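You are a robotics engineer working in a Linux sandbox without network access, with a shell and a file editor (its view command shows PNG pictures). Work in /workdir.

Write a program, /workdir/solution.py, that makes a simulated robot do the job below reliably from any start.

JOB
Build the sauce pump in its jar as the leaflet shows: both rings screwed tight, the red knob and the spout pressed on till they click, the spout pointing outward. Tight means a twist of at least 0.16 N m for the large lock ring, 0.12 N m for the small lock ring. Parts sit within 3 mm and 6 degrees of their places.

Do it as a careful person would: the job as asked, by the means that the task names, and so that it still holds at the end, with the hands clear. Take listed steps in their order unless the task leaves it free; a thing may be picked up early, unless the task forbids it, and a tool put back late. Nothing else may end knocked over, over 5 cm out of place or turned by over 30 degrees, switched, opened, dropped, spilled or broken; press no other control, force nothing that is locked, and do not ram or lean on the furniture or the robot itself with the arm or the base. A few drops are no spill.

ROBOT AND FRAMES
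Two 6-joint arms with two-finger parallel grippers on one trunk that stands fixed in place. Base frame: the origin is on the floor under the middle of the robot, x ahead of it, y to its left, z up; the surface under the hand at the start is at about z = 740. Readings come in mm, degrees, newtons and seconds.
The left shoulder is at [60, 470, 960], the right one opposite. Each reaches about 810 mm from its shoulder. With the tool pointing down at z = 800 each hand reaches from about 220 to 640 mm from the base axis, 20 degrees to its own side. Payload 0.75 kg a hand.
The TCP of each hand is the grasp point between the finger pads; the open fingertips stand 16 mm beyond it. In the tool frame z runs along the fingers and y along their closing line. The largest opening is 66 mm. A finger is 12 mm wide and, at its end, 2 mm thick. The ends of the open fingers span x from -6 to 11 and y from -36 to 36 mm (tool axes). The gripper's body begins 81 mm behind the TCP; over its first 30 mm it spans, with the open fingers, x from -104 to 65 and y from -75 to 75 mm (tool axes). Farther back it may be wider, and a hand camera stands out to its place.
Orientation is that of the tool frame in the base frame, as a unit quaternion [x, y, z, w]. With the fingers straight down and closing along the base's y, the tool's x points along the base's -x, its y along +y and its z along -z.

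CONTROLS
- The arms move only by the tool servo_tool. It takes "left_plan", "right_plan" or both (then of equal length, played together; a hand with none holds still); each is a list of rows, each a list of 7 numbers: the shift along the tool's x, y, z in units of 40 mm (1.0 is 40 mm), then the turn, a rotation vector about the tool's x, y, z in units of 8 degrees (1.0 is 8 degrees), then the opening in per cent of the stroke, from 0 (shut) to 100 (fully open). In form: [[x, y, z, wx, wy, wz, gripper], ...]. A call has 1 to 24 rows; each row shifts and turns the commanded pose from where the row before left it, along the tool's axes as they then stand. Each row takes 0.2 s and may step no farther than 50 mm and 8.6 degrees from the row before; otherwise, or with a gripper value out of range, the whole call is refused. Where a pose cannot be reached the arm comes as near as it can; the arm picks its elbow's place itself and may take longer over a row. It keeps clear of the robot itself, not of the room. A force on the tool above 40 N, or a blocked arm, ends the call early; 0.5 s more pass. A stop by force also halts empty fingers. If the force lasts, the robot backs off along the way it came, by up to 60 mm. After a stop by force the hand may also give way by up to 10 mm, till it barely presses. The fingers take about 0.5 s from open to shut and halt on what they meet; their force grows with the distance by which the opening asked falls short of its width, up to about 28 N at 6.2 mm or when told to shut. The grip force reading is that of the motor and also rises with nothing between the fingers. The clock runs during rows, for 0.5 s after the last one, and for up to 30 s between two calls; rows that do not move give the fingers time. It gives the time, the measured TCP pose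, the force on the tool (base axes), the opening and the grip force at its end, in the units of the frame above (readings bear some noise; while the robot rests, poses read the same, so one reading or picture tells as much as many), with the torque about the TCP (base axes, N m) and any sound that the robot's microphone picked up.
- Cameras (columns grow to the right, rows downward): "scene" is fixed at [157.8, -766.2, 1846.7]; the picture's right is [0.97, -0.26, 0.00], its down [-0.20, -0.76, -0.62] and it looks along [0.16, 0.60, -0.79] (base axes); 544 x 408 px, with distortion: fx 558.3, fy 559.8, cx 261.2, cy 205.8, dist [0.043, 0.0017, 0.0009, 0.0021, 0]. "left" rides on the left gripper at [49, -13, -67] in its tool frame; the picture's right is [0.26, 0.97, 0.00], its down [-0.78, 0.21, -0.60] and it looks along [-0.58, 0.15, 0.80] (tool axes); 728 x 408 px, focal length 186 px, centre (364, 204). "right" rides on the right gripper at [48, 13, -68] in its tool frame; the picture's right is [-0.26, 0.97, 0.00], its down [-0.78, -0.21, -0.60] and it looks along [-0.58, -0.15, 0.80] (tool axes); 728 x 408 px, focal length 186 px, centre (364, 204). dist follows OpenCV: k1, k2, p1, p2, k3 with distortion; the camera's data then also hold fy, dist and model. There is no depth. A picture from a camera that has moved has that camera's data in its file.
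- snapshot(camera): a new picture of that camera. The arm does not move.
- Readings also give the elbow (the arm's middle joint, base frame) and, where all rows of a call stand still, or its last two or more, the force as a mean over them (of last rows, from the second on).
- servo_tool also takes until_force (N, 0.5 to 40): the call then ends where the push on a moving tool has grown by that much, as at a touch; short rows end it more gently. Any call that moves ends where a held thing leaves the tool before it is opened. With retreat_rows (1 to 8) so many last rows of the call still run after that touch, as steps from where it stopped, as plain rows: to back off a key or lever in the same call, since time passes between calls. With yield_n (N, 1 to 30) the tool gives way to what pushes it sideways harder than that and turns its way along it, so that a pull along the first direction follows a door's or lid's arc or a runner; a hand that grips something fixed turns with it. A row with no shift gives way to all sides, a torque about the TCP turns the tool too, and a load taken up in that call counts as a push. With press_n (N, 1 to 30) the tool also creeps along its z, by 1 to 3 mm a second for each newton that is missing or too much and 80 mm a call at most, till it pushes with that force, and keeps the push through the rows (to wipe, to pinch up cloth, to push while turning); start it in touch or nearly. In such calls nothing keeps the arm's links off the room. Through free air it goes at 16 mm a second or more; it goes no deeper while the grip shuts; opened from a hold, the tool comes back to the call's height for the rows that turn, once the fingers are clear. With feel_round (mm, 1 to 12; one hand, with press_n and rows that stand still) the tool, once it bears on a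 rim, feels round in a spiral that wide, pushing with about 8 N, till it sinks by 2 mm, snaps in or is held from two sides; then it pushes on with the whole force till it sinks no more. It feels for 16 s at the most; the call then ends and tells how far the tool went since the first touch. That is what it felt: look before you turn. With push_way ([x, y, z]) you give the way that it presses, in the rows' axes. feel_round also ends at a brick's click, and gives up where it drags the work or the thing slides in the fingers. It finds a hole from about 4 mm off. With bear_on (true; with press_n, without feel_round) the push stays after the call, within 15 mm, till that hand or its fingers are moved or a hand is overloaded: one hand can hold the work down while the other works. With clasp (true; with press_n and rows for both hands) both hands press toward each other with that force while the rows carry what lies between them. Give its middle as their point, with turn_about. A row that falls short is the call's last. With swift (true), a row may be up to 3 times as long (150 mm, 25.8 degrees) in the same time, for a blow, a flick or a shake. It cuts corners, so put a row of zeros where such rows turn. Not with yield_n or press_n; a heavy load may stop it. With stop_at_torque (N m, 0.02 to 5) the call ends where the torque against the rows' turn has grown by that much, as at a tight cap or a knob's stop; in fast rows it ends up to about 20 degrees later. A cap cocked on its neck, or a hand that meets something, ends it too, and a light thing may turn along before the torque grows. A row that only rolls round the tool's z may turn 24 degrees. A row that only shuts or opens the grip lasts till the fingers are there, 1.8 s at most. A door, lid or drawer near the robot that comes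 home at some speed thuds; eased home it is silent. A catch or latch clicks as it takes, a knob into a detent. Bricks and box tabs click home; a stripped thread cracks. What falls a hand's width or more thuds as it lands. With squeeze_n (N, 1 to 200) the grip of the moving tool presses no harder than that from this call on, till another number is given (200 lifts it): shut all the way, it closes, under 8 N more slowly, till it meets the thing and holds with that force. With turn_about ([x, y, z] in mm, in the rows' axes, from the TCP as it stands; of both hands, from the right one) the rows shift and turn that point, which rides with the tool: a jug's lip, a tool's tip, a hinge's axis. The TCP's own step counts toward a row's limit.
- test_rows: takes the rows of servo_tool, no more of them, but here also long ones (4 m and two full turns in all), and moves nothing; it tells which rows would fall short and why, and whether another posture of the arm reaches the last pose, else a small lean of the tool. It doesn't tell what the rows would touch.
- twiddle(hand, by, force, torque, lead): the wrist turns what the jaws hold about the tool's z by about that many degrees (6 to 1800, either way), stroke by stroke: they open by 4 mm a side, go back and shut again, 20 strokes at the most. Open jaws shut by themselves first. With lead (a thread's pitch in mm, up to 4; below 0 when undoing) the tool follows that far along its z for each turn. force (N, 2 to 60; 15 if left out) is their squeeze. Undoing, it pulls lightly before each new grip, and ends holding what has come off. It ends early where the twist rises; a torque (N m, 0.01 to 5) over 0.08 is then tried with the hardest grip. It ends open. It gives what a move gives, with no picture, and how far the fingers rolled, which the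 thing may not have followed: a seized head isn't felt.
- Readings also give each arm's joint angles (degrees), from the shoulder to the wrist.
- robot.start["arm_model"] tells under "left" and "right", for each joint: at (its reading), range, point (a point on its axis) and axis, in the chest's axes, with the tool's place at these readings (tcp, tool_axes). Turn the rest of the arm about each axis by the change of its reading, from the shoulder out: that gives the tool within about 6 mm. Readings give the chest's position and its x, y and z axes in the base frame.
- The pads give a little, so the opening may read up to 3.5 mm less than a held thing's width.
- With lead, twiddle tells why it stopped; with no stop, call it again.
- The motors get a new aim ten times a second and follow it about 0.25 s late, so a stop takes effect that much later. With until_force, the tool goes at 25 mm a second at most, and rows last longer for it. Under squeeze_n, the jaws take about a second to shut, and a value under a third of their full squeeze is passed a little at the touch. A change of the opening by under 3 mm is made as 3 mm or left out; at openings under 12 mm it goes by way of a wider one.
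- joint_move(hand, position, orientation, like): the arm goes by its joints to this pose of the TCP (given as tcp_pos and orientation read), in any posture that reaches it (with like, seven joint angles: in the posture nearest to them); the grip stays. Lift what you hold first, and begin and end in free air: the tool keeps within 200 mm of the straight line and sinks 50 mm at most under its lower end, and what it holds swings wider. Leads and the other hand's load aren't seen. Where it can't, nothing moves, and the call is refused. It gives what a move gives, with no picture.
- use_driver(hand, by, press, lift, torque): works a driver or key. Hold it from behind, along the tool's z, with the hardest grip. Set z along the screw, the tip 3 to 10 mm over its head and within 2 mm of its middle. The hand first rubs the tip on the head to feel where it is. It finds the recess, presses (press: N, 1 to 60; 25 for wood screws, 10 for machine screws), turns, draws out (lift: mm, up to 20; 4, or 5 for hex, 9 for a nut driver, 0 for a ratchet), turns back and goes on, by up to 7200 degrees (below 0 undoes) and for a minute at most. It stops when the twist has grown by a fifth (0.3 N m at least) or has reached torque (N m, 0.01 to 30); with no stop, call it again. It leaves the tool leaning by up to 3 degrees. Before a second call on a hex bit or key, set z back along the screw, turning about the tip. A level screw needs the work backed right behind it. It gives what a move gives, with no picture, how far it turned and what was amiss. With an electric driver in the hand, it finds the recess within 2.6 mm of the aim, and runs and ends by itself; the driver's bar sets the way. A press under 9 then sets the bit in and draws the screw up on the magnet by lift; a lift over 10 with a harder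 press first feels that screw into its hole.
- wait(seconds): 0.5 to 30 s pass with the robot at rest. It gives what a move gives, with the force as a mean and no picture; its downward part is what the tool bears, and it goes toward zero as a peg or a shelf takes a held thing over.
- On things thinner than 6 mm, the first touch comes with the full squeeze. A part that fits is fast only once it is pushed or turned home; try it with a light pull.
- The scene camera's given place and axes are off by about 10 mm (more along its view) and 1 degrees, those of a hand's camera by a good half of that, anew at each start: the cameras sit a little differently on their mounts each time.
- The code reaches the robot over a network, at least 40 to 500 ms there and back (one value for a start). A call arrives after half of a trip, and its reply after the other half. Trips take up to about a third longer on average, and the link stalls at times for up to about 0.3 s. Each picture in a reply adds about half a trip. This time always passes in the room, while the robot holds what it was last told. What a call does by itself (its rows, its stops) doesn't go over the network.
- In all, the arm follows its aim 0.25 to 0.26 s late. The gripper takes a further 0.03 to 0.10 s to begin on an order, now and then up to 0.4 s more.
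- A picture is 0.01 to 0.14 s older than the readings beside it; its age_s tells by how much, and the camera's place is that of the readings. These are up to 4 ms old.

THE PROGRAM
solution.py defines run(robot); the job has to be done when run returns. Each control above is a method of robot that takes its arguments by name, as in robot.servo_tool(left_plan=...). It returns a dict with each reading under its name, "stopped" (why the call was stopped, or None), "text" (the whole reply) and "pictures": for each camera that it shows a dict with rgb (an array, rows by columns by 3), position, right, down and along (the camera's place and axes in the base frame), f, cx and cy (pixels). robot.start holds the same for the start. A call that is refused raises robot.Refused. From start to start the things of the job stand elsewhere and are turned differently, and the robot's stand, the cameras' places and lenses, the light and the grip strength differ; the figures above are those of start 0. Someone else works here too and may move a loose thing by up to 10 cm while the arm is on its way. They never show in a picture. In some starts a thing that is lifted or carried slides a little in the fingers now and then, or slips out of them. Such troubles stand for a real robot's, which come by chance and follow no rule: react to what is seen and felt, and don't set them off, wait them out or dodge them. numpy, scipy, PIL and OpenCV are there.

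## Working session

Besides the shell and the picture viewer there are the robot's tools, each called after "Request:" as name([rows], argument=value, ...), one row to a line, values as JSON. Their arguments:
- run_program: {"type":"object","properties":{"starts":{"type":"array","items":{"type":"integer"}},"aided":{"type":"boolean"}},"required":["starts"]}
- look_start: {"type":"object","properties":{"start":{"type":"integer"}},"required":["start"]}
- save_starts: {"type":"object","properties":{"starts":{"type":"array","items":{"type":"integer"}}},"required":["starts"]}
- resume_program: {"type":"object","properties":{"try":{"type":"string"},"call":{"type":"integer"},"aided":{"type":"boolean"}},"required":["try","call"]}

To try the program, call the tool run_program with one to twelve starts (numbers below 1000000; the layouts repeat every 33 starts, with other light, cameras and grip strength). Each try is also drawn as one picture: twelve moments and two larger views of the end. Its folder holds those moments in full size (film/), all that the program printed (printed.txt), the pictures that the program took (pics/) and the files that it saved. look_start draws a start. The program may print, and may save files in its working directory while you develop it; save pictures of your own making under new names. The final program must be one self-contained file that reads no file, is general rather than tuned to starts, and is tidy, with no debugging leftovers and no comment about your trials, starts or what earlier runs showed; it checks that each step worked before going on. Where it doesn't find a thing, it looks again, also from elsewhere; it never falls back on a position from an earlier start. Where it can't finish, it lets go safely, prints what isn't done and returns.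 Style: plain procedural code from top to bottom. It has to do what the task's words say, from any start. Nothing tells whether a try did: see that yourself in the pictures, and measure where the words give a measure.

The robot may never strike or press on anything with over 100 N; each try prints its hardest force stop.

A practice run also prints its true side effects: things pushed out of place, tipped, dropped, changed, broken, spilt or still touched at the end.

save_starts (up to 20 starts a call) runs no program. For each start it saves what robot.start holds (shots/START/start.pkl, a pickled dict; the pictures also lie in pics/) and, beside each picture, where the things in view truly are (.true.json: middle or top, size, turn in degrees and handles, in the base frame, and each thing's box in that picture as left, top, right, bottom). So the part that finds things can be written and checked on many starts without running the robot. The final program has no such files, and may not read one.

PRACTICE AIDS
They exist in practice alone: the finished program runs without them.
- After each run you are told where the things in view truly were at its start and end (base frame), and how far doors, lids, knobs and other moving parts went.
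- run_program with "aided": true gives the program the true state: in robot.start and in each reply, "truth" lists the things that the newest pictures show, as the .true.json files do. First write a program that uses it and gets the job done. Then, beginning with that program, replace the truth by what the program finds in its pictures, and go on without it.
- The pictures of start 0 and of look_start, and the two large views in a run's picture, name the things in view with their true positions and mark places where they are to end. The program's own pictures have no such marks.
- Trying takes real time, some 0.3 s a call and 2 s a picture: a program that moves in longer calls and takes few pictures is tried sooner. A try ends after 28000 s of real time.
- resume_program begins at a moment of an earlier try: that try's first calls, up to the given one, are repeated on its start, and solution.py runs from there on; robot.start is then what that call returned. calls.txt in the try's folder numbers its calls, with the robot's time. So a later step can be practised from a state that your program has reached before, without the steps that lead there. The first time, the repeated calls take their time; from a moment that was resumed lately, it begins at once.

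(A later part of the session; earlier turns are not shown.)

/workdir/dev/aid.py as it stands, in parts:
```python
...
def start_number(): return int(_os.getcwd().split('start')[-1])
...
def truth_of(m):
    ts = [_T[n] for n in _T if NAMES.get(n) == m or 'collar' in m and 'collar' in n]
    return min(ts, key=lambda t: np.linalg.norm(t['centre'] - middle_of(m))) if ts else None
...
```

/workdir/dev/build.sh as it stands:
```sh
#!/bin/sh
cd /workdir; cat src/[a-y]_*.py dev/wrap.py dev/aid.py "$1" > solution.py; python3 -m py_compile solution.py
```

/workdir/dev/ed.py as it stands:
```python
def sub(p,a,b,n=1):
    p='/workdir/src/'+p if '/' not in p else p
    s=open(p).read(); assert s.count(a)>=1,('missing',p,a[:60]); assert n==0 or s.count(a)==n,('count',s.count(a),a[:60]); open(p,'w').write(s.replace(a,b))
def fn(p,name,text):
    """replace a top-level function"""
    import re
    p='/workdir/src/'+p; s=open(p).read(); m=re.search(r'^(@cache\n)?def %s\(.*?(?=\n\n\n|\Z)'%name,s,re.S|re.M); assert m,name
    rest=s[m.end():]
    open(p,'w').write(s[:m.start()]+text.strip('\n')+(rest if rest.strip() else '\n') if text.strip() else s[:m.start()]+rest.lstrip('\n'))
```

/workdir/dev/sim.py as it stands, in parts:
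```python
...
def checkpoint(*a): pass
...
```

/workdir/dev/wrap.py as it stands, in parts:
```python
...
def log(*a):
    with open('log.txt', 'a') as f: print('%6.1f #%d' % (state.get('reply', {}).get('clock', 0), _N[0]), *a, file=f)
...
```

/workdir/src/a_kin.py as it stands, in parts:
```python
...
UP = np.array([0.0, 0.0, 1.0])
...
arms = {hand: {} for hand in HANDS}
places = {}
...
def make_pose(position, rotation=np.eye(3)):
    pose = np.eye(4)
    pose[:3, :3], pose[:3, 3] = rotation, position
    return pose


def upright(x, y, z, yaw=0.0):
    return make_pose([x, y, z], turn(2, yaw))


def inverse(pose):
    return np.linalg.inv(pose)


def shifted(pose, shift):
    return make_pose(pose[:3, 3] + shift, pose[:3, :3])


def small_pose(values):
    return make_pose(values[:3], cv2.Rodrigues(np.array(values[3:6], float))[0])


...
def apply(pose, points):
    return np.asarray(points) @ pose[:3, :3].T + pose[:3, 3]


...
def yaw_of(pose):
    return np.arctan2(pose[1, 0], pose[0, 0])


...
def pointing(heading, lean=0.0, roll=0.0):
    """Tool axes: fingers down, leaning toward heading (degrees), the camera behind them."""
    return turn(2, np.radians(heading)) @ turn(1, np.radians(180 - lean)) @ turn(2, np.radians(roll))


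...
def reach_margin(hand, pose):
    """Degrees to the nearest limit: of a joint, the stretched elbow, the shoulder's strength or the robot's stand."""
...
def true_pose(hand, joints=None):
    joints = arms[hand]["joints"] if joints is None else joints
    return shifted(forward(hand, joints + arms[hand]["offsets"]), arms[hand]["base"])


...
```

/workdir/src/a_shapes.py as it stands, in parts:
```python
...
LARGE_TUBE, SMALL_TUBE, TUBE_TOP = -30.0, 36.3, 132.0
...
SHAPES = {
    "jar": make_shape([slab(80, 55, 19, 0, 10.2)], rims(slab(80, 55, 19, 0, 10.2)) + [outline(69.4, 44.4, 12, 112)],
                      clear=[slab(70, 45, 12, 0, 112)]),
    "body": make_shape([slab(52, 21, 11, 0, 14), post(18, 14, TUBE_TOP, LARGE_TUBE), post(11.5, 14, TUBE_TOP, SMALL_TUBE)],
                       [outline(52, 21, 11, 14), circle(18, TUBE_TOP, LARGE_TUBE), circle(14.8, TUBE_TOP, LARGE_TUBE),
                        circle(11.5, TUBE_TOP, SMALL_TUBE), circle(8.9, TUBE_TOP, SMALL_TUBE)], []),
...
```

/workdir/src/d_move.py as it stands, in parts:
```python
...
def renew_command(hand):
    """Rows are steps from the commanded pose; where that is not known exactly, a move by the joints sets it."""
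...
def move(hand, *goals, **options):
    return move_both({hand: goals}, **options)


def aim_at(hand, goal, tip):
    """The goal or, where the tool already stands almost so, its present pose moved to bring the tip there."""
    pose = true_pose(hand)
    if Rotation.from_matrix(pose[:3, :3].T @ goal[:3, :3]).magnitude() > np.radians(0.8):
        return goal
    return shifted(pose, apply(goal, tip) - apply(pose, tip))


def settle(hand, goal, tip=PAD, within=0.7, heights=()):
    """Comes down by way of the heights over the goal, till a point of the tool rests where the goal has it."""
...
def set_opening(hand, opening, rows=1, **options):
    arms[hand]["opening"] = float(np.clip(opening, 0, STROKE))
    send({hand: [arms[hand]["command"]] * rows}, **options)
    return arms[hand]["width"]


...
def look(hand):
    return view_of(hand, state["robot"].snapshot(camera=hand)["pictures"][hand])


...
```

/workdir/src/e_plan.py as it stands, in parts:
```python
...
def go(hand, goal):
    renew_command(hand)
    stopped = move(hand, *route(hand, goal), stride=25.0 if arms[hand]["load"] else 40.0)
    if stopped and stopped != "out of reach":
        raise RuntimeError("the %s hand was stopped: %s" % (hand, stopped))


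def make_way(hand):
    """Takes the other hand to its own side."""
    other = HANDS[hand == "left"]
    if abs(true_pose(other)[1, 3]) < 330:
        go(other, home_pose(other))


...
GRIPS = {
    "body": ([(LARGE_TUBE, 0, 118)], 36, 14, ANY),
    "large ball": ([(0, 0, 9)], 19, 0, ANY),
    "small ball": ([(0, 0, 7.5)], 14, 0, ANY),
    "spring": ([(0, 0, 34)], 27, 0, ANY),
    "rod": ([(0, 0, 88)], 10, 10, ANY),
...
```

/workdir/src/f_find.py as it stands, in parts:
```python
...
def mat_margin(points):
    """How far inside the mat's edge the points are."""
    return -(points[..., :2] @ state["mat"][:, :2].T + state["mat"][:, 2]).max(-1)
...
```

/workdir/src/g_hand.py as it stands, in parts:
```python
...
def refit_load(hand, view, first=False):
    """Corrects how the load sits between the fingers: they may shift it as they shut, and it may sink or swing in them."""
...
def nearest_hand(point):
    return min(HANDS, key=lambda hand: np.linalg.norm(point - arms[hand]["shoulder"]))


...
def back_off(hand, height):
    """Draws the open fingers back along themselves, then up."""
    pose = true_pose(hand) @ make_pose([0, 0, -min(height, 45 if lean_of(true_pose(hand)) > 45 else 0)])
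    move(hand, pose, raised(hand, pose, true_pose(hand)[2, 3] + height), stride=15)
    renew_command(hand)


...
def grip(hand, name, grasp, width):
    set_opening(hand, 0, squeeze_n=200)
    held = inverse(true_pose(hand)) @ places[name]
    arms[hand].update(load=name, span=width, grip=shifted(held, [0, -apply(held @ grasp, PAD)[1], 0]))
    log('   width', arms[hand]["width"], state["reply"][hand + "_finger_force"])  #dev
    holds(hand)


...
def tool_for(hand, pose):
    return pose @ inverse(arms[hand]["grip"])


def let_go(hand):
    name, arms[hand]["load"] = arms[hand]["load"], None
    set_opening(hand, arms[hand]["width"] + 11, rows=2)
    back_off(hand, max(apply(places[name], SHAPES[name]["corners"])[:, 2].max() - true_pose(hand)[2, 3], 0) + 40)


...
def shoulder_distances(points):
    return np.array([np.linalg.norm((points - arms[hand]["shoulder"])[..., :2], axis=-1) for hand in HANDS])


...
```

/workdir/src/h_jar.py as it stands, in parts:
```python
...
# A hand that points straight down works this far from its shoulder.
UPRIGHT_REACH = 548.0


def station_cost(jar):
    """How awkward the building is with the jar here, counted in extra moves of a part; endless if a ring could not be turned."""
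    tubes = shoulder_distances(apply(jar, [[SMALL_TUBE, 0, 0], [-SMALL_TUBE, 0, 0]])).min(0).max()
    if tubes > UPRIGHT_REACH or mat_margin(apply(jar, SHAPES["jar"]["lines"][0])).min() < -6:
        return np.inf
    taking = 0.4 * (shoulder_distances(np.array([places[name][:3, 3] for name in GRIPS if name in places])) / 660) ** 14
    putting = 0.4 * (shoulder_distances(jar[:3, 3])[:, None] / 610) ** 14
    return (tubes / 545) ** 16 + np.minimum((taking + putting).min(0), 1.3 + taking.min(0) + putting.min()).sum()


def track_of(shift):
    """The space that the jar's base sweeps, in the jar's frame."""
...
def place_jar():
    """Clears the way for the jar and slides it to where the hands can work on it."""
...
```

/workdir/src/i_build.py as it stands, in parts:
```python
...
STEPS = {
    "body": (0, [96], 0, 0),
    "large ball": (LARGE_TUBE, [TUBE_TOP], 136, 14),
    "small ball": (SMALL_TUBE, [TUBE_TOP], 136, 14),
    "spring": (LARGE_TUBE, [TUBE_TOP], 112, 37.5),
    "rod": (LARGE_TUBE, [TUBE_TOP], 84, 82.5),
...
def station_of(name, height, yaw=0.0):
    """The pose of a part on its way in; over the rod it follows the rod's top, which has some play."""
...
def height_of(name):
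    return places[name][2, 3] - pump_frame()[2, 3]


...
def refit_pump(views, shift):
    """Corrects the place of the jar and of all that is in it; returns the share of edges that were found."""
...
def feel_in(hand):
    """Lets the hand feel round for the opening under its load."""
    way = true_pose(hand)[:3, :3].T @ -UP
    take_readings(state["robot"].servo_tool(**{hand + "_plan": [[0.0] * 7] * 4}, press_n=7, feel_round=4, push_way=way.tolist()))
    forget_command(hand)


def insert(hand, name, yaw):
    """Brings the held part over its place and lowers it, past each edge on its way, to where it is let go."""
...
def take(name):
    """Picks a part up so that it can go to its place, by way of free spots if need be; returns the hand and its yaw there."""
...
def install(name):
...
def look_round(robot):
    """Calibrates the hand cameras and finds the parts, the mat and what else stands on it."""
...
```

```bash
kill -- -$(cat /tmp/bash_jobs.1000/6bc2ca33ae52/pid); cd /workdir/dev; python3 - <<'EOF'
from ed import *
fn('h_jar.py','station_cost','''def station_cost(jar):
    """How awkward the building is with the jar here, counted in extra moves of a part; endless if a ring could not be turned."""
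    tubes = shoulder_distances(apply(jar, [[SMALL_TUBE, 0, 0], [-SMALL_TUBE, 0, 0]])).min(0).max()
    if tubes > UPRIGHT_REACH or mat_margin(apply(jar, SHAPES["jar"]["lines"][0])).min() < -6:
        return np.inf
    names = [name for name in GRIPS if name in places]
    take_within, put_within, steepness, handing_over = np.array([BULKY.get(name, (660, 610, 14, 1.3)) for name in names]).T
    taking = 0.4 * (shoulder_distances(np.array([places[name][:3, 3] for name in names])) / take_within) ** 14
    putting = 0.4 * (shoulder_distances(jar[:3, 3])[:, None] / put_within) ** steepness
    return (tubes / 545) ** 16 + np.minimum((taking + putting).min(0), handing_over + taking.min(0) + putting.min(0)).sum()
''')
sub('h_jar.py','UPRIGHT_REACH = 548.0\n','''UPRIGHT_REACH = 548.0
# For the bulky parts: how far from a shoulder they are easily taken and put, how steeply it gets harder,
# and what it costs to pass them to the other hand.
BULKY = {"lid": (590, 545, 30, 6), "body": (620, 570, 24, 3)}
''')
EOF
cd /workdir; grep -n "BULKY" src/*.py | head -3
(dev/par.sh dev/sim.py $(seq 99 109) $(seq 111 131) > tmp/sim_all.txt 2>&1 &) ; cat dev/e20.py | head -60; cat dev/tq.py | head -30
```

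```text
src/h_jar.py:7:BULKY = {"lid": (590, 545, 30, 6), "body": (620, 570, 24, 3)}
src/h_jar.py:16:    take_within, put_within, steepness, handing_over = np.array([BULKY.get(name, (660, 610, 14, 1.3)) for name in names]).T
def main(robot):
    look_round(robot); rng = np.random.default_rng(start_number())
    for name in rng.permutation(list(STEPS)):
        name = str(name)
        try:
            t = truth_of(name)
            if name != 'spout' and t['tilt'] > 20 and 'ball' not in name or np.linalg.norm(t['centre'] - middle_of(name)) > 25: log('SKIP', name); continue
            goals = [shifted(p, 150 * UP) for p in turns_of(places[name])]
            way = plan(name, places[name], goals, 4)
            if not way or not pick(name, way): continue
            hand = way['hand']; p0 = true_pose(hand)
            goal = raised(hand, make_pose([380, 0, 0], pointing(-50 if hand == 'left' else 50, 20)), 975 + (100 if name in ('body', 'rod') else 0))
            cmds = commands_along(hand, route(hand, goal), 25.0, 0 * UP)
            rows = rows_through(hand, cmds)[:24]; k = int(rng.integers(1, max(2, min(9, len(rows) - 2))))
            for r in rows[k:]: r[6] = min(100.0, 100 * (arms[hand]['width'] + 4.5) / STROKE)
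            TAG[0] = 'drop ' + name
            take_readings(robot.servo_tool(**{hand + '_plan': rows[:k + 4]})); forget_command(hand); arms[hand]['load'] = None; arms[hand]['opening'] = STROKE
            here = true_pose(hand)[:3, 3]; before = places.pop(name); take_readings(robot.wait(seconds=2))
            last = (here + p0[:3, 3]) / 2 * [1, 1, 0] + [0, 0, 745]
            outward = unit((last - arms[hand]["shoulder"]) * [1, 1, 0]); heading = np.degrees(np.arctan2(outward[1], outward[0]))
            TAG[0] = 'seek ' + name
            for back, aside, swing in ((110, 0, 0), (50, 70, -35), (50, -70, 35), (0, 0, 0)):
                view_from(hand, last - back * outward + aside * np.cross(UP, outward), 165, heading + swing, 15)
            places[name] = before; t = truth_of(name); del places[name]
            log('DROP', name, 'row', k, 'from', p0[:3, 3], 'hand', here, 'now', t['centre'], 'tilt', t['tilt'], 'yaw', t['yaw'])
            r = np.ptp(SHAPES[name]['corners'], axis=0).max() / 2
            state['clutter'] = np.vstack([state['clutter'], *[circle(r, z) + np.array(t['centre']) for z in (0, min(r, 30))]])
            checkpoint('drop ' + name)
        except RuntimeError as e:
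            log('ERR', name, e)
            for h in HANDS:
                if arms[h]['load']: arms[h]['load'] = None; set_opening(h, STROKE); back_off(h, 80)
"""tq.py run start n0 n1 : commanded and measured joints"""
from show import *
a=sys.argv[1:]; R=load(int(a[0]),int(a[1]))
for i,r in enumerate(R[:-1]):
    if int(a[2])<=r['n']<=int(a[3]) and 'clock' in r:
        restore_at(R,i+1); k=r['call'][1]
        for h in HANDS:
            if h+'_plan' in k:
                q=joints_for(h,read_pose(r,h)); c=joints_for(h,arms[h]['command'])
                print(r['n'],h[0],'q',np.degrees(q).round(1),'cmd-q',np.degrees(c-q).round(1),'way',arms[h]['way'].astype(int),'lag',np.degrees(r['arms'][h]['lag']).round(1),r[h+'_wrist_force'])
```

```bash
cd /workdir; for s in 99 100 104 106; do echo == $s; awk '/PICK lid/{p=1;buf=""} p{buf=buf"\n"$0} /CHECKPOINT lid/{print buf; exit}' runs/038_start$s/log.txt | grep -v ">>" | tail -32 | cut -c1-150; done
```

```text
== 99
 322.7 #174    refit lid [322.79 211.6  740.93] yaw -93.2 tilt 0.0 moved [ 0.06 -0.51  0.41] share 0.49 n 207
 322.7 #174    sighted lid share 0.49 colour 1.00
 322.7 #174       truth lid [322.0, 214.0, 751.0] yaw -93.0 tilt 0
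 324.8 #176    refit lid [322.81 211.42 741.12] yaw -93.2 tilt 0.0 moved [0.18 0.03 0.19] share 0.49 n 213
 324.8 #176    sighted lid share 0.49 colour 0.99
 324.8 #176       truth lid [322.0, 214.0, 751.0] yaw -93.0 tilt 0
 329.3 #179       settled 0 [ 0.05 -0.3  -0.27]
 331.1 #180    width 49.4 32.9
 332.8 #182    in hand lid [-0.09 -0.05 -0.02] [ 0.01  0.74 -0.47] share 0.50 n 211
 338.1 #184    in hand lid [ 0.12 -0.16 -0.02] [-0.12 -0.12 -0.01] share 0.51 n 211
 338.1 #184    pump [327.04  58.86 755.02] yaw -179.5 tilt 0.0 moved [-0.65  0.3   0.08] share 0.69 n 15
 338.1 #184    pump [327.08  58.85 755.02] yaw -179.5 tilt 0.0 moved [-0.04  0.01  0.01] share 0.71 n 15
 341.3 #186    in hand lid [-0.03  0.03  0.04] [ 0.06 -0.03  0.03] share 0.50 n 212
 349.8 #192       settled 3 [-0.16  0.55  0.01]
 349.8 #192    GATE lid 197.5 err [ 1.14  0.48 -2.51] tilt 0 lean 12
 351.6 #193    past gate 189.4 [-0.8  1.8 -0.7]
 360.1 #199       settled 3 [-0.46  0.15 -0.68]
 360.1 #199    GATE lid 127.0 err [ 1.43 -0.12 -2.32] tilt 0 lean 12
 361.8 #200    past gate 120.4 [0.4 0.  1. ]
 369.8 #206       settled 3 [ 0.01 -0.21  0.47]
 369.8 #206    GATE lid 97 err [ 0.38 -0.63 -2.47] tilt 0 lean 12
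 371.3 #207    past gate 97.8 [-2.7  3.7 14.2]
 373.9 #209    down 97.7 [-0.7  1.   9.1]
 373.9 #209       truth lid [327.0, 61.0, 862.0] yaw -180.0 tilt 1
 379.4 #214    pump [326.68  59.75 755.5 ] yaw 179.8 tilt 0.0 moved [ 0.39 -0.91  0.47] share 0.41 n 175
 379.4 #214    pump [326.63  59.78 755.58] yaw 179.7 tilt 0.0 moved [ 0.05 -0.03  0.08] share 0.42 n 174
 379.4 #214    refit lid [327.12  59.84 847.33] yaw 179.8 tilt 1.0 moved [-0.48 -0.19  2.31] share 0.35 n 194
 379.4 #214    SEAT lid 1.8 tilt 1.0
 379.4 #214       truth lid [327.0, 63.0, 860.0] yaw -180.0 tilt 4
 379.4 #214       truth jar [326.0, 63.0, 796.0] yaw -179.0 tilt 0
 379.4 #214       truth body [327.0, 63.0, 822.0] yaw -180.0 tilt 0
 379.4 #214 CHECKPOINT lid
== 100
 329.3 #231    refit lid [337.09 244.91 740.33] yaw -176.6 tilt 0.0 moved [-0.26 -0.08 -0.32] share 0.58 n 219
 329.3 #231    sighted lid share 0.58 colour 1.00
 329.3 #231       truth lid [341.0, 247.0, 751.0] yaw -176.0 tilt 0
 330.7 #233    refit lid [336.83 245.24 740.18] yaw -176.7 tilt 0.0 moved [ 0.24 -0.35 -0.14] share 0.57 n 223
 330.7 #233    sighted lid share 0.57 colour 1.00
 330.7 #233       truth lid [341.0, 247.0, 751.0] yaw -176.0 tilt 0
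 334.0 #236       settled 0 [-0.06 -0.43  0.18]
 335.5 #237    width 49.6 32.6
 336.9 #239    in hand lid [-0.47  0.07  0.05] [-0.39  0.24 -0.07] share 0.59 n 222
 341.7 #241    in hand lid [ 0.5  -0.11 -0.24] [-0.05 -0.11 -0.01] share 0.50 n 223
 341.7 #241    pump [354.18  97.11 754.19] yaw 172.9 tilt 0.0 moved [-0.79 -0.78 -0.04] share 0.51 n 41
 341.7 #241    pump [354.19  97.13 754.18] yaw 172.9 tilt 0.0 moved [-0.01 -0.02 -0.01] share 0.51 n 41
 343.3 #243    in hand lid [ 0.02  0.05 -0.07] [0.09 0.04 0.06] share 0.50 n 222
 347.5 #247       settled 1 [ 0.08 -0.23 -0.06]
 347.5 #247    GATE lid 197.5 err [ 0.82  0.31 -2.44] tilt 0 lean 12
 348.9 #248    past gate 190.6 [0.3 0.2 0.2]
 356.6 #255       settled 3 [-0.39 -0.28  0.34]
 356.6 #255    GATE lid 127.0 err [ 0.39  0.41 -2.34] tilt 0 lean 12
 358.0 #256    past gate 118.1 [-1.8 -1.1  0.7]
 361.0 #259       settled 0 [ 0.19 -0.43  0.48]
 361.0 #259    GATE lid 97 err [ 1.23  1.61 -2.48] tilt 0 lean 12
 362.4 #260    past gate 94.9 [-3.4 -0.1 12.8]
 364.4 #262    down 94.9 [ 0.5 -4.2 12. ]
 364.4 #262       truth lid [360.0, 99.0, 860.0] yaw 173.0 tilt 3
 369.8 #267    pump [354.08  96.48 754.49] yaw 172.2 tilt 0.0 moved [0.02 0.65 0.31] share 0.41 n 196
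 369.8 #267    pump [354.06  96.48 754.54] yaw 172.2 tilt 0.0 moved [0.02 0.01 0.05] share 0.41 n 196
 369.8 #267    refit lid [354.39  96.41 849.43] yaw 173.0 tilt 2.1 moved [-0.91  0.62  5.24] share 0.43 n 276
 369.8 #267    SEAT lid 4.9 tilt 2.1
 369.8 #267       truth lid [360.0, 99.0, 860.0] yaw 173.0 tilt 3
 369.8 #267       truth jar [358.0, 99.0, 796.0] yaw -7.0 tilt 0
 369.8 #267       truth body [359.0, 99.0, 822.0] yaw 173.0 tilt 0
 369.8 #267 CHECKPOINT lid
== 104
 417.6 #221    refit lid [361.17 156.19 740.79] yaw -76.3 tilt 0.0 moved [0.51 0.58 0.57] share 0.52 n 225
 417.6 #221    sighted lid share 0.52 colour 0.97
 417.6 #221       truth lid [357.0, 162.0, 751.0] yaw -76.0 tilt 0
 419.6 #223    refit lid [361.01 156.08 740.62] yaw -76.2 tilt 0.0 moved [ 0.07 -0.19 -0.17] share 0.47 n 225
 419.6 #223    sighted lid share 0.47 colour 0.98
 419.6 #223       truth lid [357.0, 162.0, 751.0] yaw -76.0 tilt 0
 424.5 #226       settled 0 [ 0.28 -0.37  0.27]
 426.3 #227    width 49.6 33.2
 428.1 #229    in hand lid [-1.43  0.16  1.19] [ 0.06 -0.24  0.21] share 0.42 n 225
 434.3 #231    in hand lid [-0.22  0.07  0.31] [-0.21  0.02  0.36] share 0.44 n 227
 434.3 #231    pump [317.39 -25.09 755.77] yaw -90.6 tilt 0.0 moved [0.4  0.46 0.01] share 0.57 n 62
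 434.3 #231    pump [317.41 -25.1  755.77] yaw -90.6 tilt 0.0 moved [ 0.01  0.02 -0.  ] share 0.59 n 62
 437.5 #233    in hand lid [ 0.03 -0.03 -0.  ] [-0.11  0.12  0.21] share 0.45 n 225
 442.2 #236       settled 0 [ 0.09 -0.24  0.07]
 442.2 #236    GATE lid 197.5 err [-1.26  0.96 -0.57] tilt 0 lean 41
 444.0 #237    past gate 187.8 [0.8 0.4 0.5]
 448.7 #240       settled 0 [-0.54 -0.23 -0.13]
 448.7 #240    GATE lid 127.0 err [-1.23  0.56  0.13] tilt 0 lean 41
 450.4 #241    past gate 117.9 [ 0.  -0.6  0.2]
 455.9 #245       settled 1 [-0.11 -0.01 -1.13]
 455.9 #245    GATE lid 97 err [0.37 0.49 0.13] tilt 1 lean 42
 457.4 #246    past gate 95.7 [-1.4 -0.5  5.1]
 460.3 #248    down 94.0 [-0.3 -2.5  5.8]
 460.3 #248       truth lid [316.0, -19.0, 860.0] yaw -91.0 tilt 3
 466.0 #253    pump [316.96 -23.66 756.31] yaw -91.2 tilt 0.0 moved [-1.44 -0.46  0.53] share 0.34 n 180
 466.0 #253    pump [316.9  -23.49 756.42] yaw -91.2 tilt 0.0 moved [-0.16 -0.07  0.12] share 0.36 n 179
 466.0 #253    refit lid [317.63 -24.7  849.17] yaw -91.9 tilt 1.9 moved [-0.12  0.65  3.4 ] share 0.42 n 153
 466.0 #253    SEAT lid 2.7 tilt 1.9
 466.0 #253       truth lid [317.0, -20.0, 860.0] yaw -91.0 tilt 3
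 466.0 #253       truth jar [317.0, -21.0, 796.0] yaw -91.0 tilt 0
 466.0 #253       truth body [316.0, -20.0, 822.0] yaw -91.0 tilt 0
 466.0 #253 CHECKPOINT lid
== 106
 343.5 #227    refit lid [471.69 181.   739.83] yaw -94.6 tilt 0.0 moved [-0.34  0.29  0.38] share 0.49 n 205
 343.5 #227    sighted lid share 0.49 colour 0.91
 343.5 #227       truth lid [469.0, 182.0, 751.0] yaw -94.0 tilt 0
 344.9 #229    refit lid [471.55 181.24 739.83] yaw -94.5 tilt 0.0 moved [-0.23 -0.15  0.  ] share 0.48 n 212
 344.9 #229    sighted lid share 0.48 colour 0.95
 344.9 #229       truth lid [469.0, 182.0, 751.0] yaw -94.0 tilt 0
 348.3 #232       settled 0 [-0.25 -1.09  0.24]
 349.8 #233    width 49.6 32.9
 351.3 #235    in hand lid [-0.43 -0.03  0.68] [ 0.03 -0.21  0.74] share 0.44 n 217
 357.1 #237    in hand lid [0.5  0.02 1.04] [0.22 2.88 0.2 ] share 0.41 n 217
 357.1 #237    pump [340.61  -0.36 755.49] yaw -112.5 tilt 0.0 moved [ 0.23  0.39 -0.02] share 0.60 n 38
 357.1 #237    pump [340.62  -0.39 755.49] yaw -112.4 tilt 0.0 moved [ 0.03  0.02 -0.  ] share 0.60 n 38
 359.6 #239    in hand lid [ 0.06  0.01 -0.  ] [0.03 0.12 0.01] share 0.45 n 216
 363.0 #242       settled 0 [-0.41  0.29 -0.56]
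 363.0 #242    GATE lid 197.5 err [ 0.09  0.46 -0.94] tilt 1 lean 44
 364.5 #243    past gate 188.3 [0.8 0.  0. ]
 368.2 #246       settled 0 [-0.14  0.2  -0.47]
 368.2 #246    GATE lid 127.0 err [-1.22  0.74 -0.53] tilt 1 lean 44
 369.6 #247    past gate 116.8 [0.2 0.2 0.4]
 372.8 #250       settled 0 [-0.16  0.25  0.14]
 372.8 #250    GATE lid 97 err [ 0.13  1.41 -1.14] tilt 0 lean 44
 374.0 #251    past gate 96.7 [-1.2  2.8  8.8]
 376.1 #253    down 96.8 [-0.8  1.9 10.1]
 376.1 #253       truth lid [339.0, 0.0, 863.0] yaw -111.0 tilt 0
 381.3 #258    pump [340.72  -0.   756.27] yaw -111.9 tilt 0.0 moved [-0.4  -0.06  0.78] share 0.29 n 176
 381.3 #258    pump [340.79   0.07 756.43] yaw -111.7 tilt 0.0 moved [-0.1   0.03  0.16] share 0.31 n 172
 381.3 #258    refit lid [340.43  -0.28 852.77] yaw -111.5 tilt 0.5 moved [-0.06  0.88  7.28] share 0.37 n 199
 381.3 #258    SEAT lid 6.3 tilt 0.5
 381.3 #258       truth lid [339.0, 0.0, 863.0] yaw -111.0 tilt 0
 381.3 #258       truth jar [338.0, -1.0, 796.0] yaw 67.0 tilt 0
 381.3 #258       truth body [339.0, 0.0, 822.0] yaw -112.0 tilt 0
 381.3 #258 CHECKPOINT lid
```

```bash
cd /workdir; cat > dev/e21.py <<'EOF'
def peek(hand, name):
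    TAG[0] = 'peek ' + name
    pose = make_pose([0, 0, 0], pointing(np.degrees(yaw_of(true_pose(hand))) + 180, 0))
    top = station_of(name, TUBE_TOP)[:3, 3]
    for h in (100, 125):
        p = shifted(pose, top + h * UP - apply(pose, arms[hand]["mount"][:3, 3]))
        if reach_margin(hand, p) < 1: log('no peek'); return
        go(hand, p); settle(hand, p, arms[hand]["mount"][:3, 3], 1.5); look(hand); log('PEEK', name, h)

def wiggle(hand, goal, radius, yaw, tilt, force, turns=2, n=10):
    h = height_of('lid') - 90; poses = []
    for k in range(1, n * turns + 1):
        a = 2 * np.pi * k / n; s = min(1, k / 3, (n * turns - k) / 3)
        poses.append(tool_for(hand, goal @ small_pose([s * radius * np.cos(a), s * radius * np.sin(a), h,
                     s * np.radians(tilt) * -np.sin(a), s * np.radians(tilt) * np.cos(a), s * np.radians(yaw) * np.sin(1.5 * a)])))
    move(hand, *poses, stride=10, force=np.array([1e-6, 0, -force]))

def main(robot):
    look_round(robot); place_jar(); rng = np.random.default_rng(start_number())
    for name in list(STEPS)[:5]:
        install(name)
        if name != 'rod':
            hand = nearest_hand(places['jar'][:3, 3]); make_way(hand)
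            for n in ('large ball', 'small ball') if name in ('body', 'small ball') else ('large ball',) if name == 'spring' else (): peek(hand, n)
    hand, yaw = take('lid'); grasp = inverse(arms[hand]['grip']); insert(hand, 'lid', yaw); checkpoint('lid in')
    def T(): t = truth_of('lid'); return '%.0f/%.0f' % (t['centre'][2] - 857, t['tilt'])
    for trial in range(24):
        kind = ['circle3', 'feel', 'tilt', 'loose', 'circle5', 'soft'][trial % 6]
        TAG[0] = 'trial ' + kind; tip = arms[hand]['grip'][:3, 3]
        move(hand, tool_for(hand, station_of('lid', 104)), stride=8); renew_command(hand)
        refit_load(hand, look(hand), True)
        e = rng.uniform(-1, 1, 3) * [1.3, 1.3, 1.2]; err = upright(e[0], e[1], 0, np.radians(e[2]))
        settle(hand, tool_for(hand, station_of('lid', 102) @ err), tip, 0.8)
        goal = station_of('lid', 90) @ err
        move(hand, aim_at(hand, tool_for(hand, goal), tip), stride=7, force=0 * UP)
        a = '%.1f %s' % (height_of('lid') - 90, T())
        if kind == 'circle3': wiggle(hand, goal, 3, 2.5, 0, 3)
        if kind == 'circle5': wiggle(hand, goal, 5, 4, 0, 4)
        if kind == 'soft': wiggle(hand, goal, 4, 3, 0, 0.5)
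        if kind == 'tilt': wiggle(hand, goal, 3, 2.5, 2, 3)
        if kind == 'feel': feel_in(hand)
        if kind == 'loose':
            arms[hand]['load'] = None; set_opening(hand, arms[hand]['width'] + 4, rows=2); g = arms[hand]['grip']
            move(hand, *[goal @ upright(0, y, 2, np.radians(w)) @ inverse(g) for y, w in ((4, 0), (0, 0), (-4, 0), (0, 0), (0, 10), (0, -10), (3, 6), (-3, -6), (3, -6), (-3, 6), (0, 0))], stride=3, force=np.array([1e-6, 0, 0]))
        else: move(hand, aim_at(hand, tool_for(hand, goal), tip), stride=7, force=-3 * UP)
        b = '%.1f %s' % (height_of('lid') - 90, T())
        arms[hand]['load'] = None; set_opening(hand, 58, rows=3)
        log('TRIAL', kind, e.round(1), '|', a, '|', b, '|', T(), 'jar', truth_of('jar')['centre'], truth_of('jar')['yaw'])
        places['lid'] = station_of('lid', 90 + truth_of('lid')['centre'][2] - 857)
        move(hand, shifted(places['lid'] @ grasp, 6 * UP), stride=8); renew_command(hand)
        if trial % 6 == 5:
            back_off(hand, 50); refit_pump([look(hand)], 2); places['lid'] = station_of('lid', 90 + truth_of('lid')['centre'][2] - 857)
            move(hand, shifted(places['lid'] @ grasp, 6 * UP), stride=8)
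        settle(hand, places['lid'] @ grasp, within=1.2); grip(hand, 'lid', grasp, 50)
    let_go(hand)
EOF
dev/build.sh dev/e21.py; sleep 420; cat tmp/sim_all.txt | cut -c1-300
```

```text
(no output)
```

```bash
cd /workdir; for i in $(seq 55); do pgrep -f dev/sim.py >/dev/null || break; sleep 10; done; cat tmp/sim_all.txt | cut -c1-330
```

```text
99 16s [327.  61.] parks [] relays [] arcs [320, 240] hard [] 
100 22s [354.  96.] parks ['small ring', 'small ball'] relays [] arcs [320, 250] hard [] 
101 128s [ 420. -279.] parks ['body', 'spring', 'rod', 'lid'] relays ['body', 'spring', 'rod', 'lid', 'small ring'] arcs [320, 140] hard [('body', '37.3'), ('body', '25.5'), ('lid', '18.7'), ('small ring', '18.7'), ('second collar', '20.5')] 
102 39s [294.  48.] parks ['spout', 'first collar', 'small ball', 'second collar'] relays [] arcs [320, 150] hard [] 
103 46s [318.  12.] parks ['lid', 'first collar', 'spout'] relays ['spout'] arcs [320, 270] hard [('spout', '27.1')] 
104 39s [318. -24.] parks ['knob', 'second collar', 'spout'] relays ['spout'] arcs [320, 260] hard [('spout', '25.8')] 
105 319s [354.  36.] parks ['lid', 'first collar', 'small ball', 'lid', 'spout', 'spout'] relays ['lid', 'spout', 'spout'] arcs [320, 190] hard [('lid', '17.2'), ('spout', '31.5'), ('spout', '25.1'), ('spout', '18.9')] 
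106 37s [342.   0.] parks ['second collar', 'small ball', 'spout'] relays ['spout'] arcs [320, 270] hard [('spout', '21.5')] 
107 43s [270.  48.] parks ['bush', 'spout'] relays ['spout'] arcs [320, 140] hard [('spout', '20.7')] 
108 34s [318.  24.] parks ['lid', 'bush', 'small ring', 'large ball', 'small ball', 'lid'] relays ['lid'] arcs [320, 260] hard [('lid', '21.1'), ('spout', '23.1')] 
109 37s [330.   0.] parks ['knob', 'large ball', 'lid'] relays ['lid'] arcs [320, 260] hard [('lid', '22.0')] 
111 169s [354.  36.] parks ['lid', 'knob', 'small ring', 'first collar', 'spout'] relays ['spout'] arcs [320, 180] hard [('spout', '35.0')] 
112 24s [318. -24.] parks ['knob'] relays [] arcs [320, 260] hard [] 
113 50s [318.  12.] parks ['lid', 'large ball', 'spout'] relays ['spout'] arcs [320, 270] hard [('spout', '24.3')] 
114 57s [330.  12.] parks ['knob', 'second collar', 'large ball', 'lid', 'spout'] relays ['lid', 'spout'] arcs [320, 270] hard [('body', '19.6'), ('lid', '21.7'), ('spout', '22.8')] 
115 33s [318.  12.] parks ['lid', 'body', 'first collar'] relays [] arcs [320, 260] hard [] 
116 27s [306.  96.] parks ['large ball'] relays [] arcs [320, 200] hard [] 
117 115s [414. 192.] parks ['lid', 'large ring', 'spout'] relays ['large ring', 'spout'] arcs [320, 130] hard [('spout', '19.1')] 
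118 38s [330. -12.] parks ['bush', 'second collar', 'lid'] relays ['lid'] arcs [320, 260] hard [('lid', '28.8')] 
119 23s [342.  48.] parks ['spout', 'bush', 'second collar'] relays [] arcs [320, 250] hard [] 
120 56s [366.   0.] parks ['lid', 'second collar', 'spout'] relays ['spout'] arcs [320, 250] hard [('body', '28.3'), ('spout', '31.2')] 
121 30s [294. -36.] parks ['large ring', 'spring', 'small ball'] relays [] arcs [320, 220] hard [] 
122 46s [342.  72.] parks ['knob', 'small ball', 'spout'] relays ['spout'] arcs [320, 170] hard [('spout', '19.7')] 
123 42s [330.  12.] parks ['second collar', 'small ball', 'spout', 'lid'] relays ['large ball', 'lid', 'small ring'] arcs [320, 270] hard [('lid', '20.6'), ('large ring', '18.1')] 
124 24s [318.   0.] parks ['second collar', 'large ball', 'small ball'] relays [] arcs [320, 270] hard [] 
125 24s [270.   0.] parks ['large ring', 'bush'] relays [] arcs [320, 260] hard [('lid', '17.6')] 
126 33s [366.  12.] parks ['lid', 'knob', 'first collar', 'lid'] relays ['lid'] arcs [320, 260] hard [('lid', '20.9')] 
127 51s [318.   0.] parks ['spring', 'second collar', 'spout'] relays ['spout'] arcs [320, 270] hard [('body', '21.4'), ('spout', '20.6')] 
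128 38s [330.  24.] parks ['lid', 'knob', 'bush', 'second collar', 'lid'] relays ['lid'] arcs [320, 260] hard [('lid', '22.4')] 
129 27s [306. -24.] parks ['lid', 'body'] relays [] arcs [320, 170] hard [] 
130 33s [366.  12.] parks ['lid', 'knob', 'bush', 'first collar', 'second collar', 'lid'] relays ['lid'] arcs [320, 260] hard [('body', '28.0'), ('lid', '21.4')] 
131 24s [318.  12.] parks ['lid', 'lid'] relays ['lid'] arcs [320, 260] hard [] 
```

Request:
run_program(starts=[99,100,104,106], aided=true)

```text
start 99: the program ran to its end; ended at 1024 s after 584 calls; force stops 0; side effects: none; picture: runs/041_start99/film.png
truly, at the start (base frame, mm): pump jar middle [326.0, 63.0, 796.0], turned -179.0 degrees; pump body middle [553.0, 246.0, 806.0], turned -177.0 degrees; large valve ball middle [491.0, -47.0, 749.0], turned -145.0 degrees; small valve ball middle [345.0, -59.0, 747.0], turned 137.0 degrees; pump spring middle [559.0, 462.0, 762.0], turned -37.0 degrees; piston rod middle [482.0, 350.0, 798.0], turned 99.0 degrees; pump lid middle [322.0, 214.0, 751.0], turned -93.0 degrees; guide bush middle [326.0, 357.0, 751.0], turned -18.0 degrees; portion collar middle [317.0, -120.0, 745.0], turned -129.0 degrees; portion collar middle [259.0, -238.0, 745.0], turned 151.0 degrees; large lock ring middle [582.0, -180.0, 754.0], turned -37.0 degrees; small lock ring middle [380.0, -142.0, 747.0], turned -59.0 degrees; plunger knob middle [594.0, -111.0, 751.0], turned 93.0 degrees; pump spout middle [529.0, -1.0, 751.0], turned 6.0 degrees; drying block middle [505.0, -170.0, 750.0], turned -90.0 degrees; wooden grip middle [430.0, 460.0, 780.0], turned 90.0 degrees
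truly, at the end (base frame, mm): pump jar middle [326.0, 64.0, 796.0], turned -180.0 degrees; pump body middle [326.0, 64.0, 822.0], turned 179.0 degrees; small valve ball middle [290.0, 65.0, 848.0], turned 72.0 degrees; piston rod middle [356.0, 64.0, 896.0], turned 67.0 degrees; pump lid middle [326.0, 64.0, 860.0], turned 180.0 degrees; guide bush middle [326.0, 357.0, 751.0], turned -18.0 degrees; portion collar middle [317.0, -120.0, 745.0], turned -129.0 degrees; portion collar middle [259.0, -238.0, 745.0], turned 151.0 degrees; large lock ring middle [582.0, -180.0, 754.0], turned -37.0 degrees; small lock ring middle [380.0, -142.0, 747.0], turned -59.0 degrees; plunger knob middle [594.0, -111.0, 751.0], turned 93.0 degrees; pump spout middle [529.0, -1.0, 751.0], turned 6.0 degrees; drying block middle [505.0, -170.0, 750.0], turned -90.0 degrees; drip tray middle [490.0, -685.0, 750.0], turned -90.0 degrees; wooden grip middle [430.0, 460.0, 780.0], turned 90.0 degrees; sauce pump leaflet middle [749.0, -13.0, 873.0], turned -86.0 degrees

start 100: the program ran to its end; ended at 892 s after 619 calls; force stops 0; side effects: none; picture: runs/041_start100/film.png
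truly, at the start (base frame, mm): pump jar middle [552.0, 120.0, 796.0], turned -8.0 degrees; pump body middle [491.0, 304.0, 806.0], turned 130.0 degrees; large valve ball middle [274.0, 25.0, 749.0], turned -22.0 degrees; small valve ball middle [344.0, 131.0, 747.0], turned 34.0 degrees; pump spring middle [534.0, 497.0, 762.0], turned -32.0 degrees; piston rod middle [467.0, 441.0, 798.0], turned 73.0 degrees; pump lid middle [341.0, 247.0, 751.0], turned -176.0 degrees; guide bush middle [590.0, 319.0, 751.0], turned 125.0 degrees; portion collar middle [569.0, 216.0, 745.0], turned -167.0 degrees; portion collar middle [467.0, -39.0, 745.0], turned -139.0 degrees; large lock ring middle [390.0, -156.0, 754.0], turned 15.0 degrees; small lock ring middle [354.0, 53.0, 747.0], turned -144.0 degrees; plunger knob middle [431.0, -225.0, 751.0], turned -82.0 degrees; pump spout middle [351.0, -60.0, 751.0], turned -103.0 degrees; drying block middle [555.0, -120.0, 750.0], turned -90.0 degrees
truly, at the end (base frame, mm): pump jar middle [359.0, 99.0, 796.0], turned -8.0 degrees; pump body middle [358.0, 100.0, 822.0], turned 172.0 degrees; piston rod middle [388.0, 96.0, 896.0], turned 52.0 degrees; pump lid middle [358.0, 100.0, 860.0], turned 172.0 degrees; guide bush middle [590.0, 319.0, 751.0], turned 125.0 degrees; portion collar middle [569.0, 216.0, 745.0], turned -167.0 degrees; portion collar middle [467.0, -39.0, 745.0], turned -139.0 degrees; large lock ring middle [390.0, -156.0, 754.0], turned 15.0 degrees; small lock ring middle [293.0, -165.0, 747.0], turned -114.0 degrees; plunger knob middle [431.0, -225.0, 751.0], turned -82.0 degrees; pump spout middle [351.0, -60.0, 751.0], turned -103.0 degrees; drying block middle [555.0, -120.0, 750.0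], turned -90.0 degrees; drip tray middle [540.0, -635.0, 750.0], turned -90.0 degrees; sauce pump leaflet middle [771.0, 37.0, 873.0], turned -85.0 degrees

start 104: the program ran to its end; ended at 1118 s after 620 calls; force stops 0; side effects: none; picture: runs/041_start104/film.png
truly, at the start (base frame, mm): pump jar middle [485.0, -20.0, 796.0], turned -90.0 degrees; pump body middle [605.0, 145.0, 806.0], turned -76.0 degrees; large valve ball middle [550.0, -38.0, 749.0], turned -169.0 degrees; small valve ball middle [284.0, -218.0, 747.0], turned -153.0 degrees; pump spring middle [629.0, -48.0, 762.0], turned 132.0 degrees; piston rod middle [507.0, 285.0, 798.0], turned 59.0 degrees; pump lid middle [357.0, 162.0, 751.0], turned -76.0 degrees; guide bush middle [512.0, 144.0, 751.0], turned -2.0 degrees; portion collar middle [506.0, -300.0, 745.0], turned -42.0 degrees; portion collar middle [343.0, -4.0, 745.0], turned -89.0 degrees; large lock ring middle [420.0, -219.0, 754.0], turned -95.0 degrees; small lock ring middle [403.0, -140.0, 747.0], turned -172.0 degrees; plunger knob middle [312.0, -73.0, 751.0], turned 172.0 degrees; pump spout middle [732.0, -301.0, 751.0], turned -138.0 degrees; drying block middle [606.0, -196.0, 750.0], turned -89.0 degrees; wooden grip middle [480.0, 410.0, 780.0], turned 90.0 degrees
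truly, at the end (base frame, mm): pump jar middle [316.0, -11.0, 796.0], turned -88.0 degrees; pump body middle [316.0, -10.0, 822.0], turned -90.0 degrees; piston rod middle [316.0, 20.0, 896.0], turned 26.0 degrees; pump lid middle [315.0, -10.0, 860.0], turned -89.0 degrees; guide bush middle [512.0, 144.0, 751.0], turned -2.0 degrees; portion collar middle [506.0, -300.0, 745.0], turned -42.0 degrees; portion collar middle [347.0, -223.0, 745.0], turned -180.0 degrees; large lock ring middle [420.0, -219.0, 754.0], turned -95.0 degrees; small lock ring middle [403.0, -140.0, 747.0], turned -172.0 degrees; plunger knob middle [348.0, -296.0, 751.0], turned -173.0 degrees; pump spout middle [732.0, -301.0, 751.0], turned -138.0 degrees; drying block middle [606.0, -196.0, 750.0], turned -89.0 degrees

start 106: the program ran to its end; ended at 938 s after 615 calls; force stops 0; side effects: none; picture: runs/041_start106/film.png
truly, at the start (base frame, mm): pump jar middle [517.0, -19.0, 796.0], turned 68.0 degrees; pump body middle [571.0, 235.0, 806.0], turned -86.0 degrees; large valve ball middle [367.0, -225.0, 749.0], turned 60.0 degrees; small valve ball middle [408.0, -40.0, 747.0], turned 31.0 degrees; pump spring middle [547.0, 325.0, 762.0], turned -80.0 degrees; piston rod middle [411.0, 316.0, 798.0], turned 120.0 degrees; pump lid middle [469.0, 182.0, 751.0], turned -94.0 degrees; guide bush middle [308.0, 243.0, 751.0], turned -78.0 degrees; portion collar middle [370.0, 30.0, 745.0], turned 174.0 degrees; portion collar middle [294.0, 110.0, 745.0], turned -169.0 degrees; large lock ring middle [381.0, -150.0, 754.0], turned 12.0 degrees; small lock ring middle [727.0, -315.0, 747.0], turned 65.0 degrees; plunger knob middle [280.0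, -163.0, 751.0], turned 57.0 degrees; pump spout middle [621.0, -163.0, 751.0], turned 140.0 degrees; wooden grip middle [480.0, 410.0, 780.0], turned 90.0 degrees; end knob middle [390.0, 430.0, 750.0], turned 90.0 degrees
truly, at the end (base frame, mm): pump jar middle [342.0, 9.0, 796.0], turned 70.0 degrees; pump body middle [343.0, 8.0, 822.0], turned -110.0 degrees; piston rod middle [353.0, 36.0, 896.0], turned 99.0 degrees; pump lid middle [342.0, 8.0, 857.0], turned -110.0 degrees; portion collar middle [454.0, -222.0, 745.0], turned -173.0 degrees; large lock ring middle [381.0, -150.0, 754.0], turned 12.0 degrees; small lock ring middle [727.0, -315.0, 747.0], turned 65.0 degrees; plunger knob middle [280.0, -163.0, 751.0], turned 57.0 degrees; pump spout middle [621.0, -163.0, 751.0], turned 140.0 degrees; drying block middle [555.0, -220.0, 750.0], turned -90.0 degrees; wooden grip middle [480.0, 410.0, 780.0], turned 90.0 degrees; end knob middle [390.0, 430.0, 750.0], turned 90.0 degrees
```

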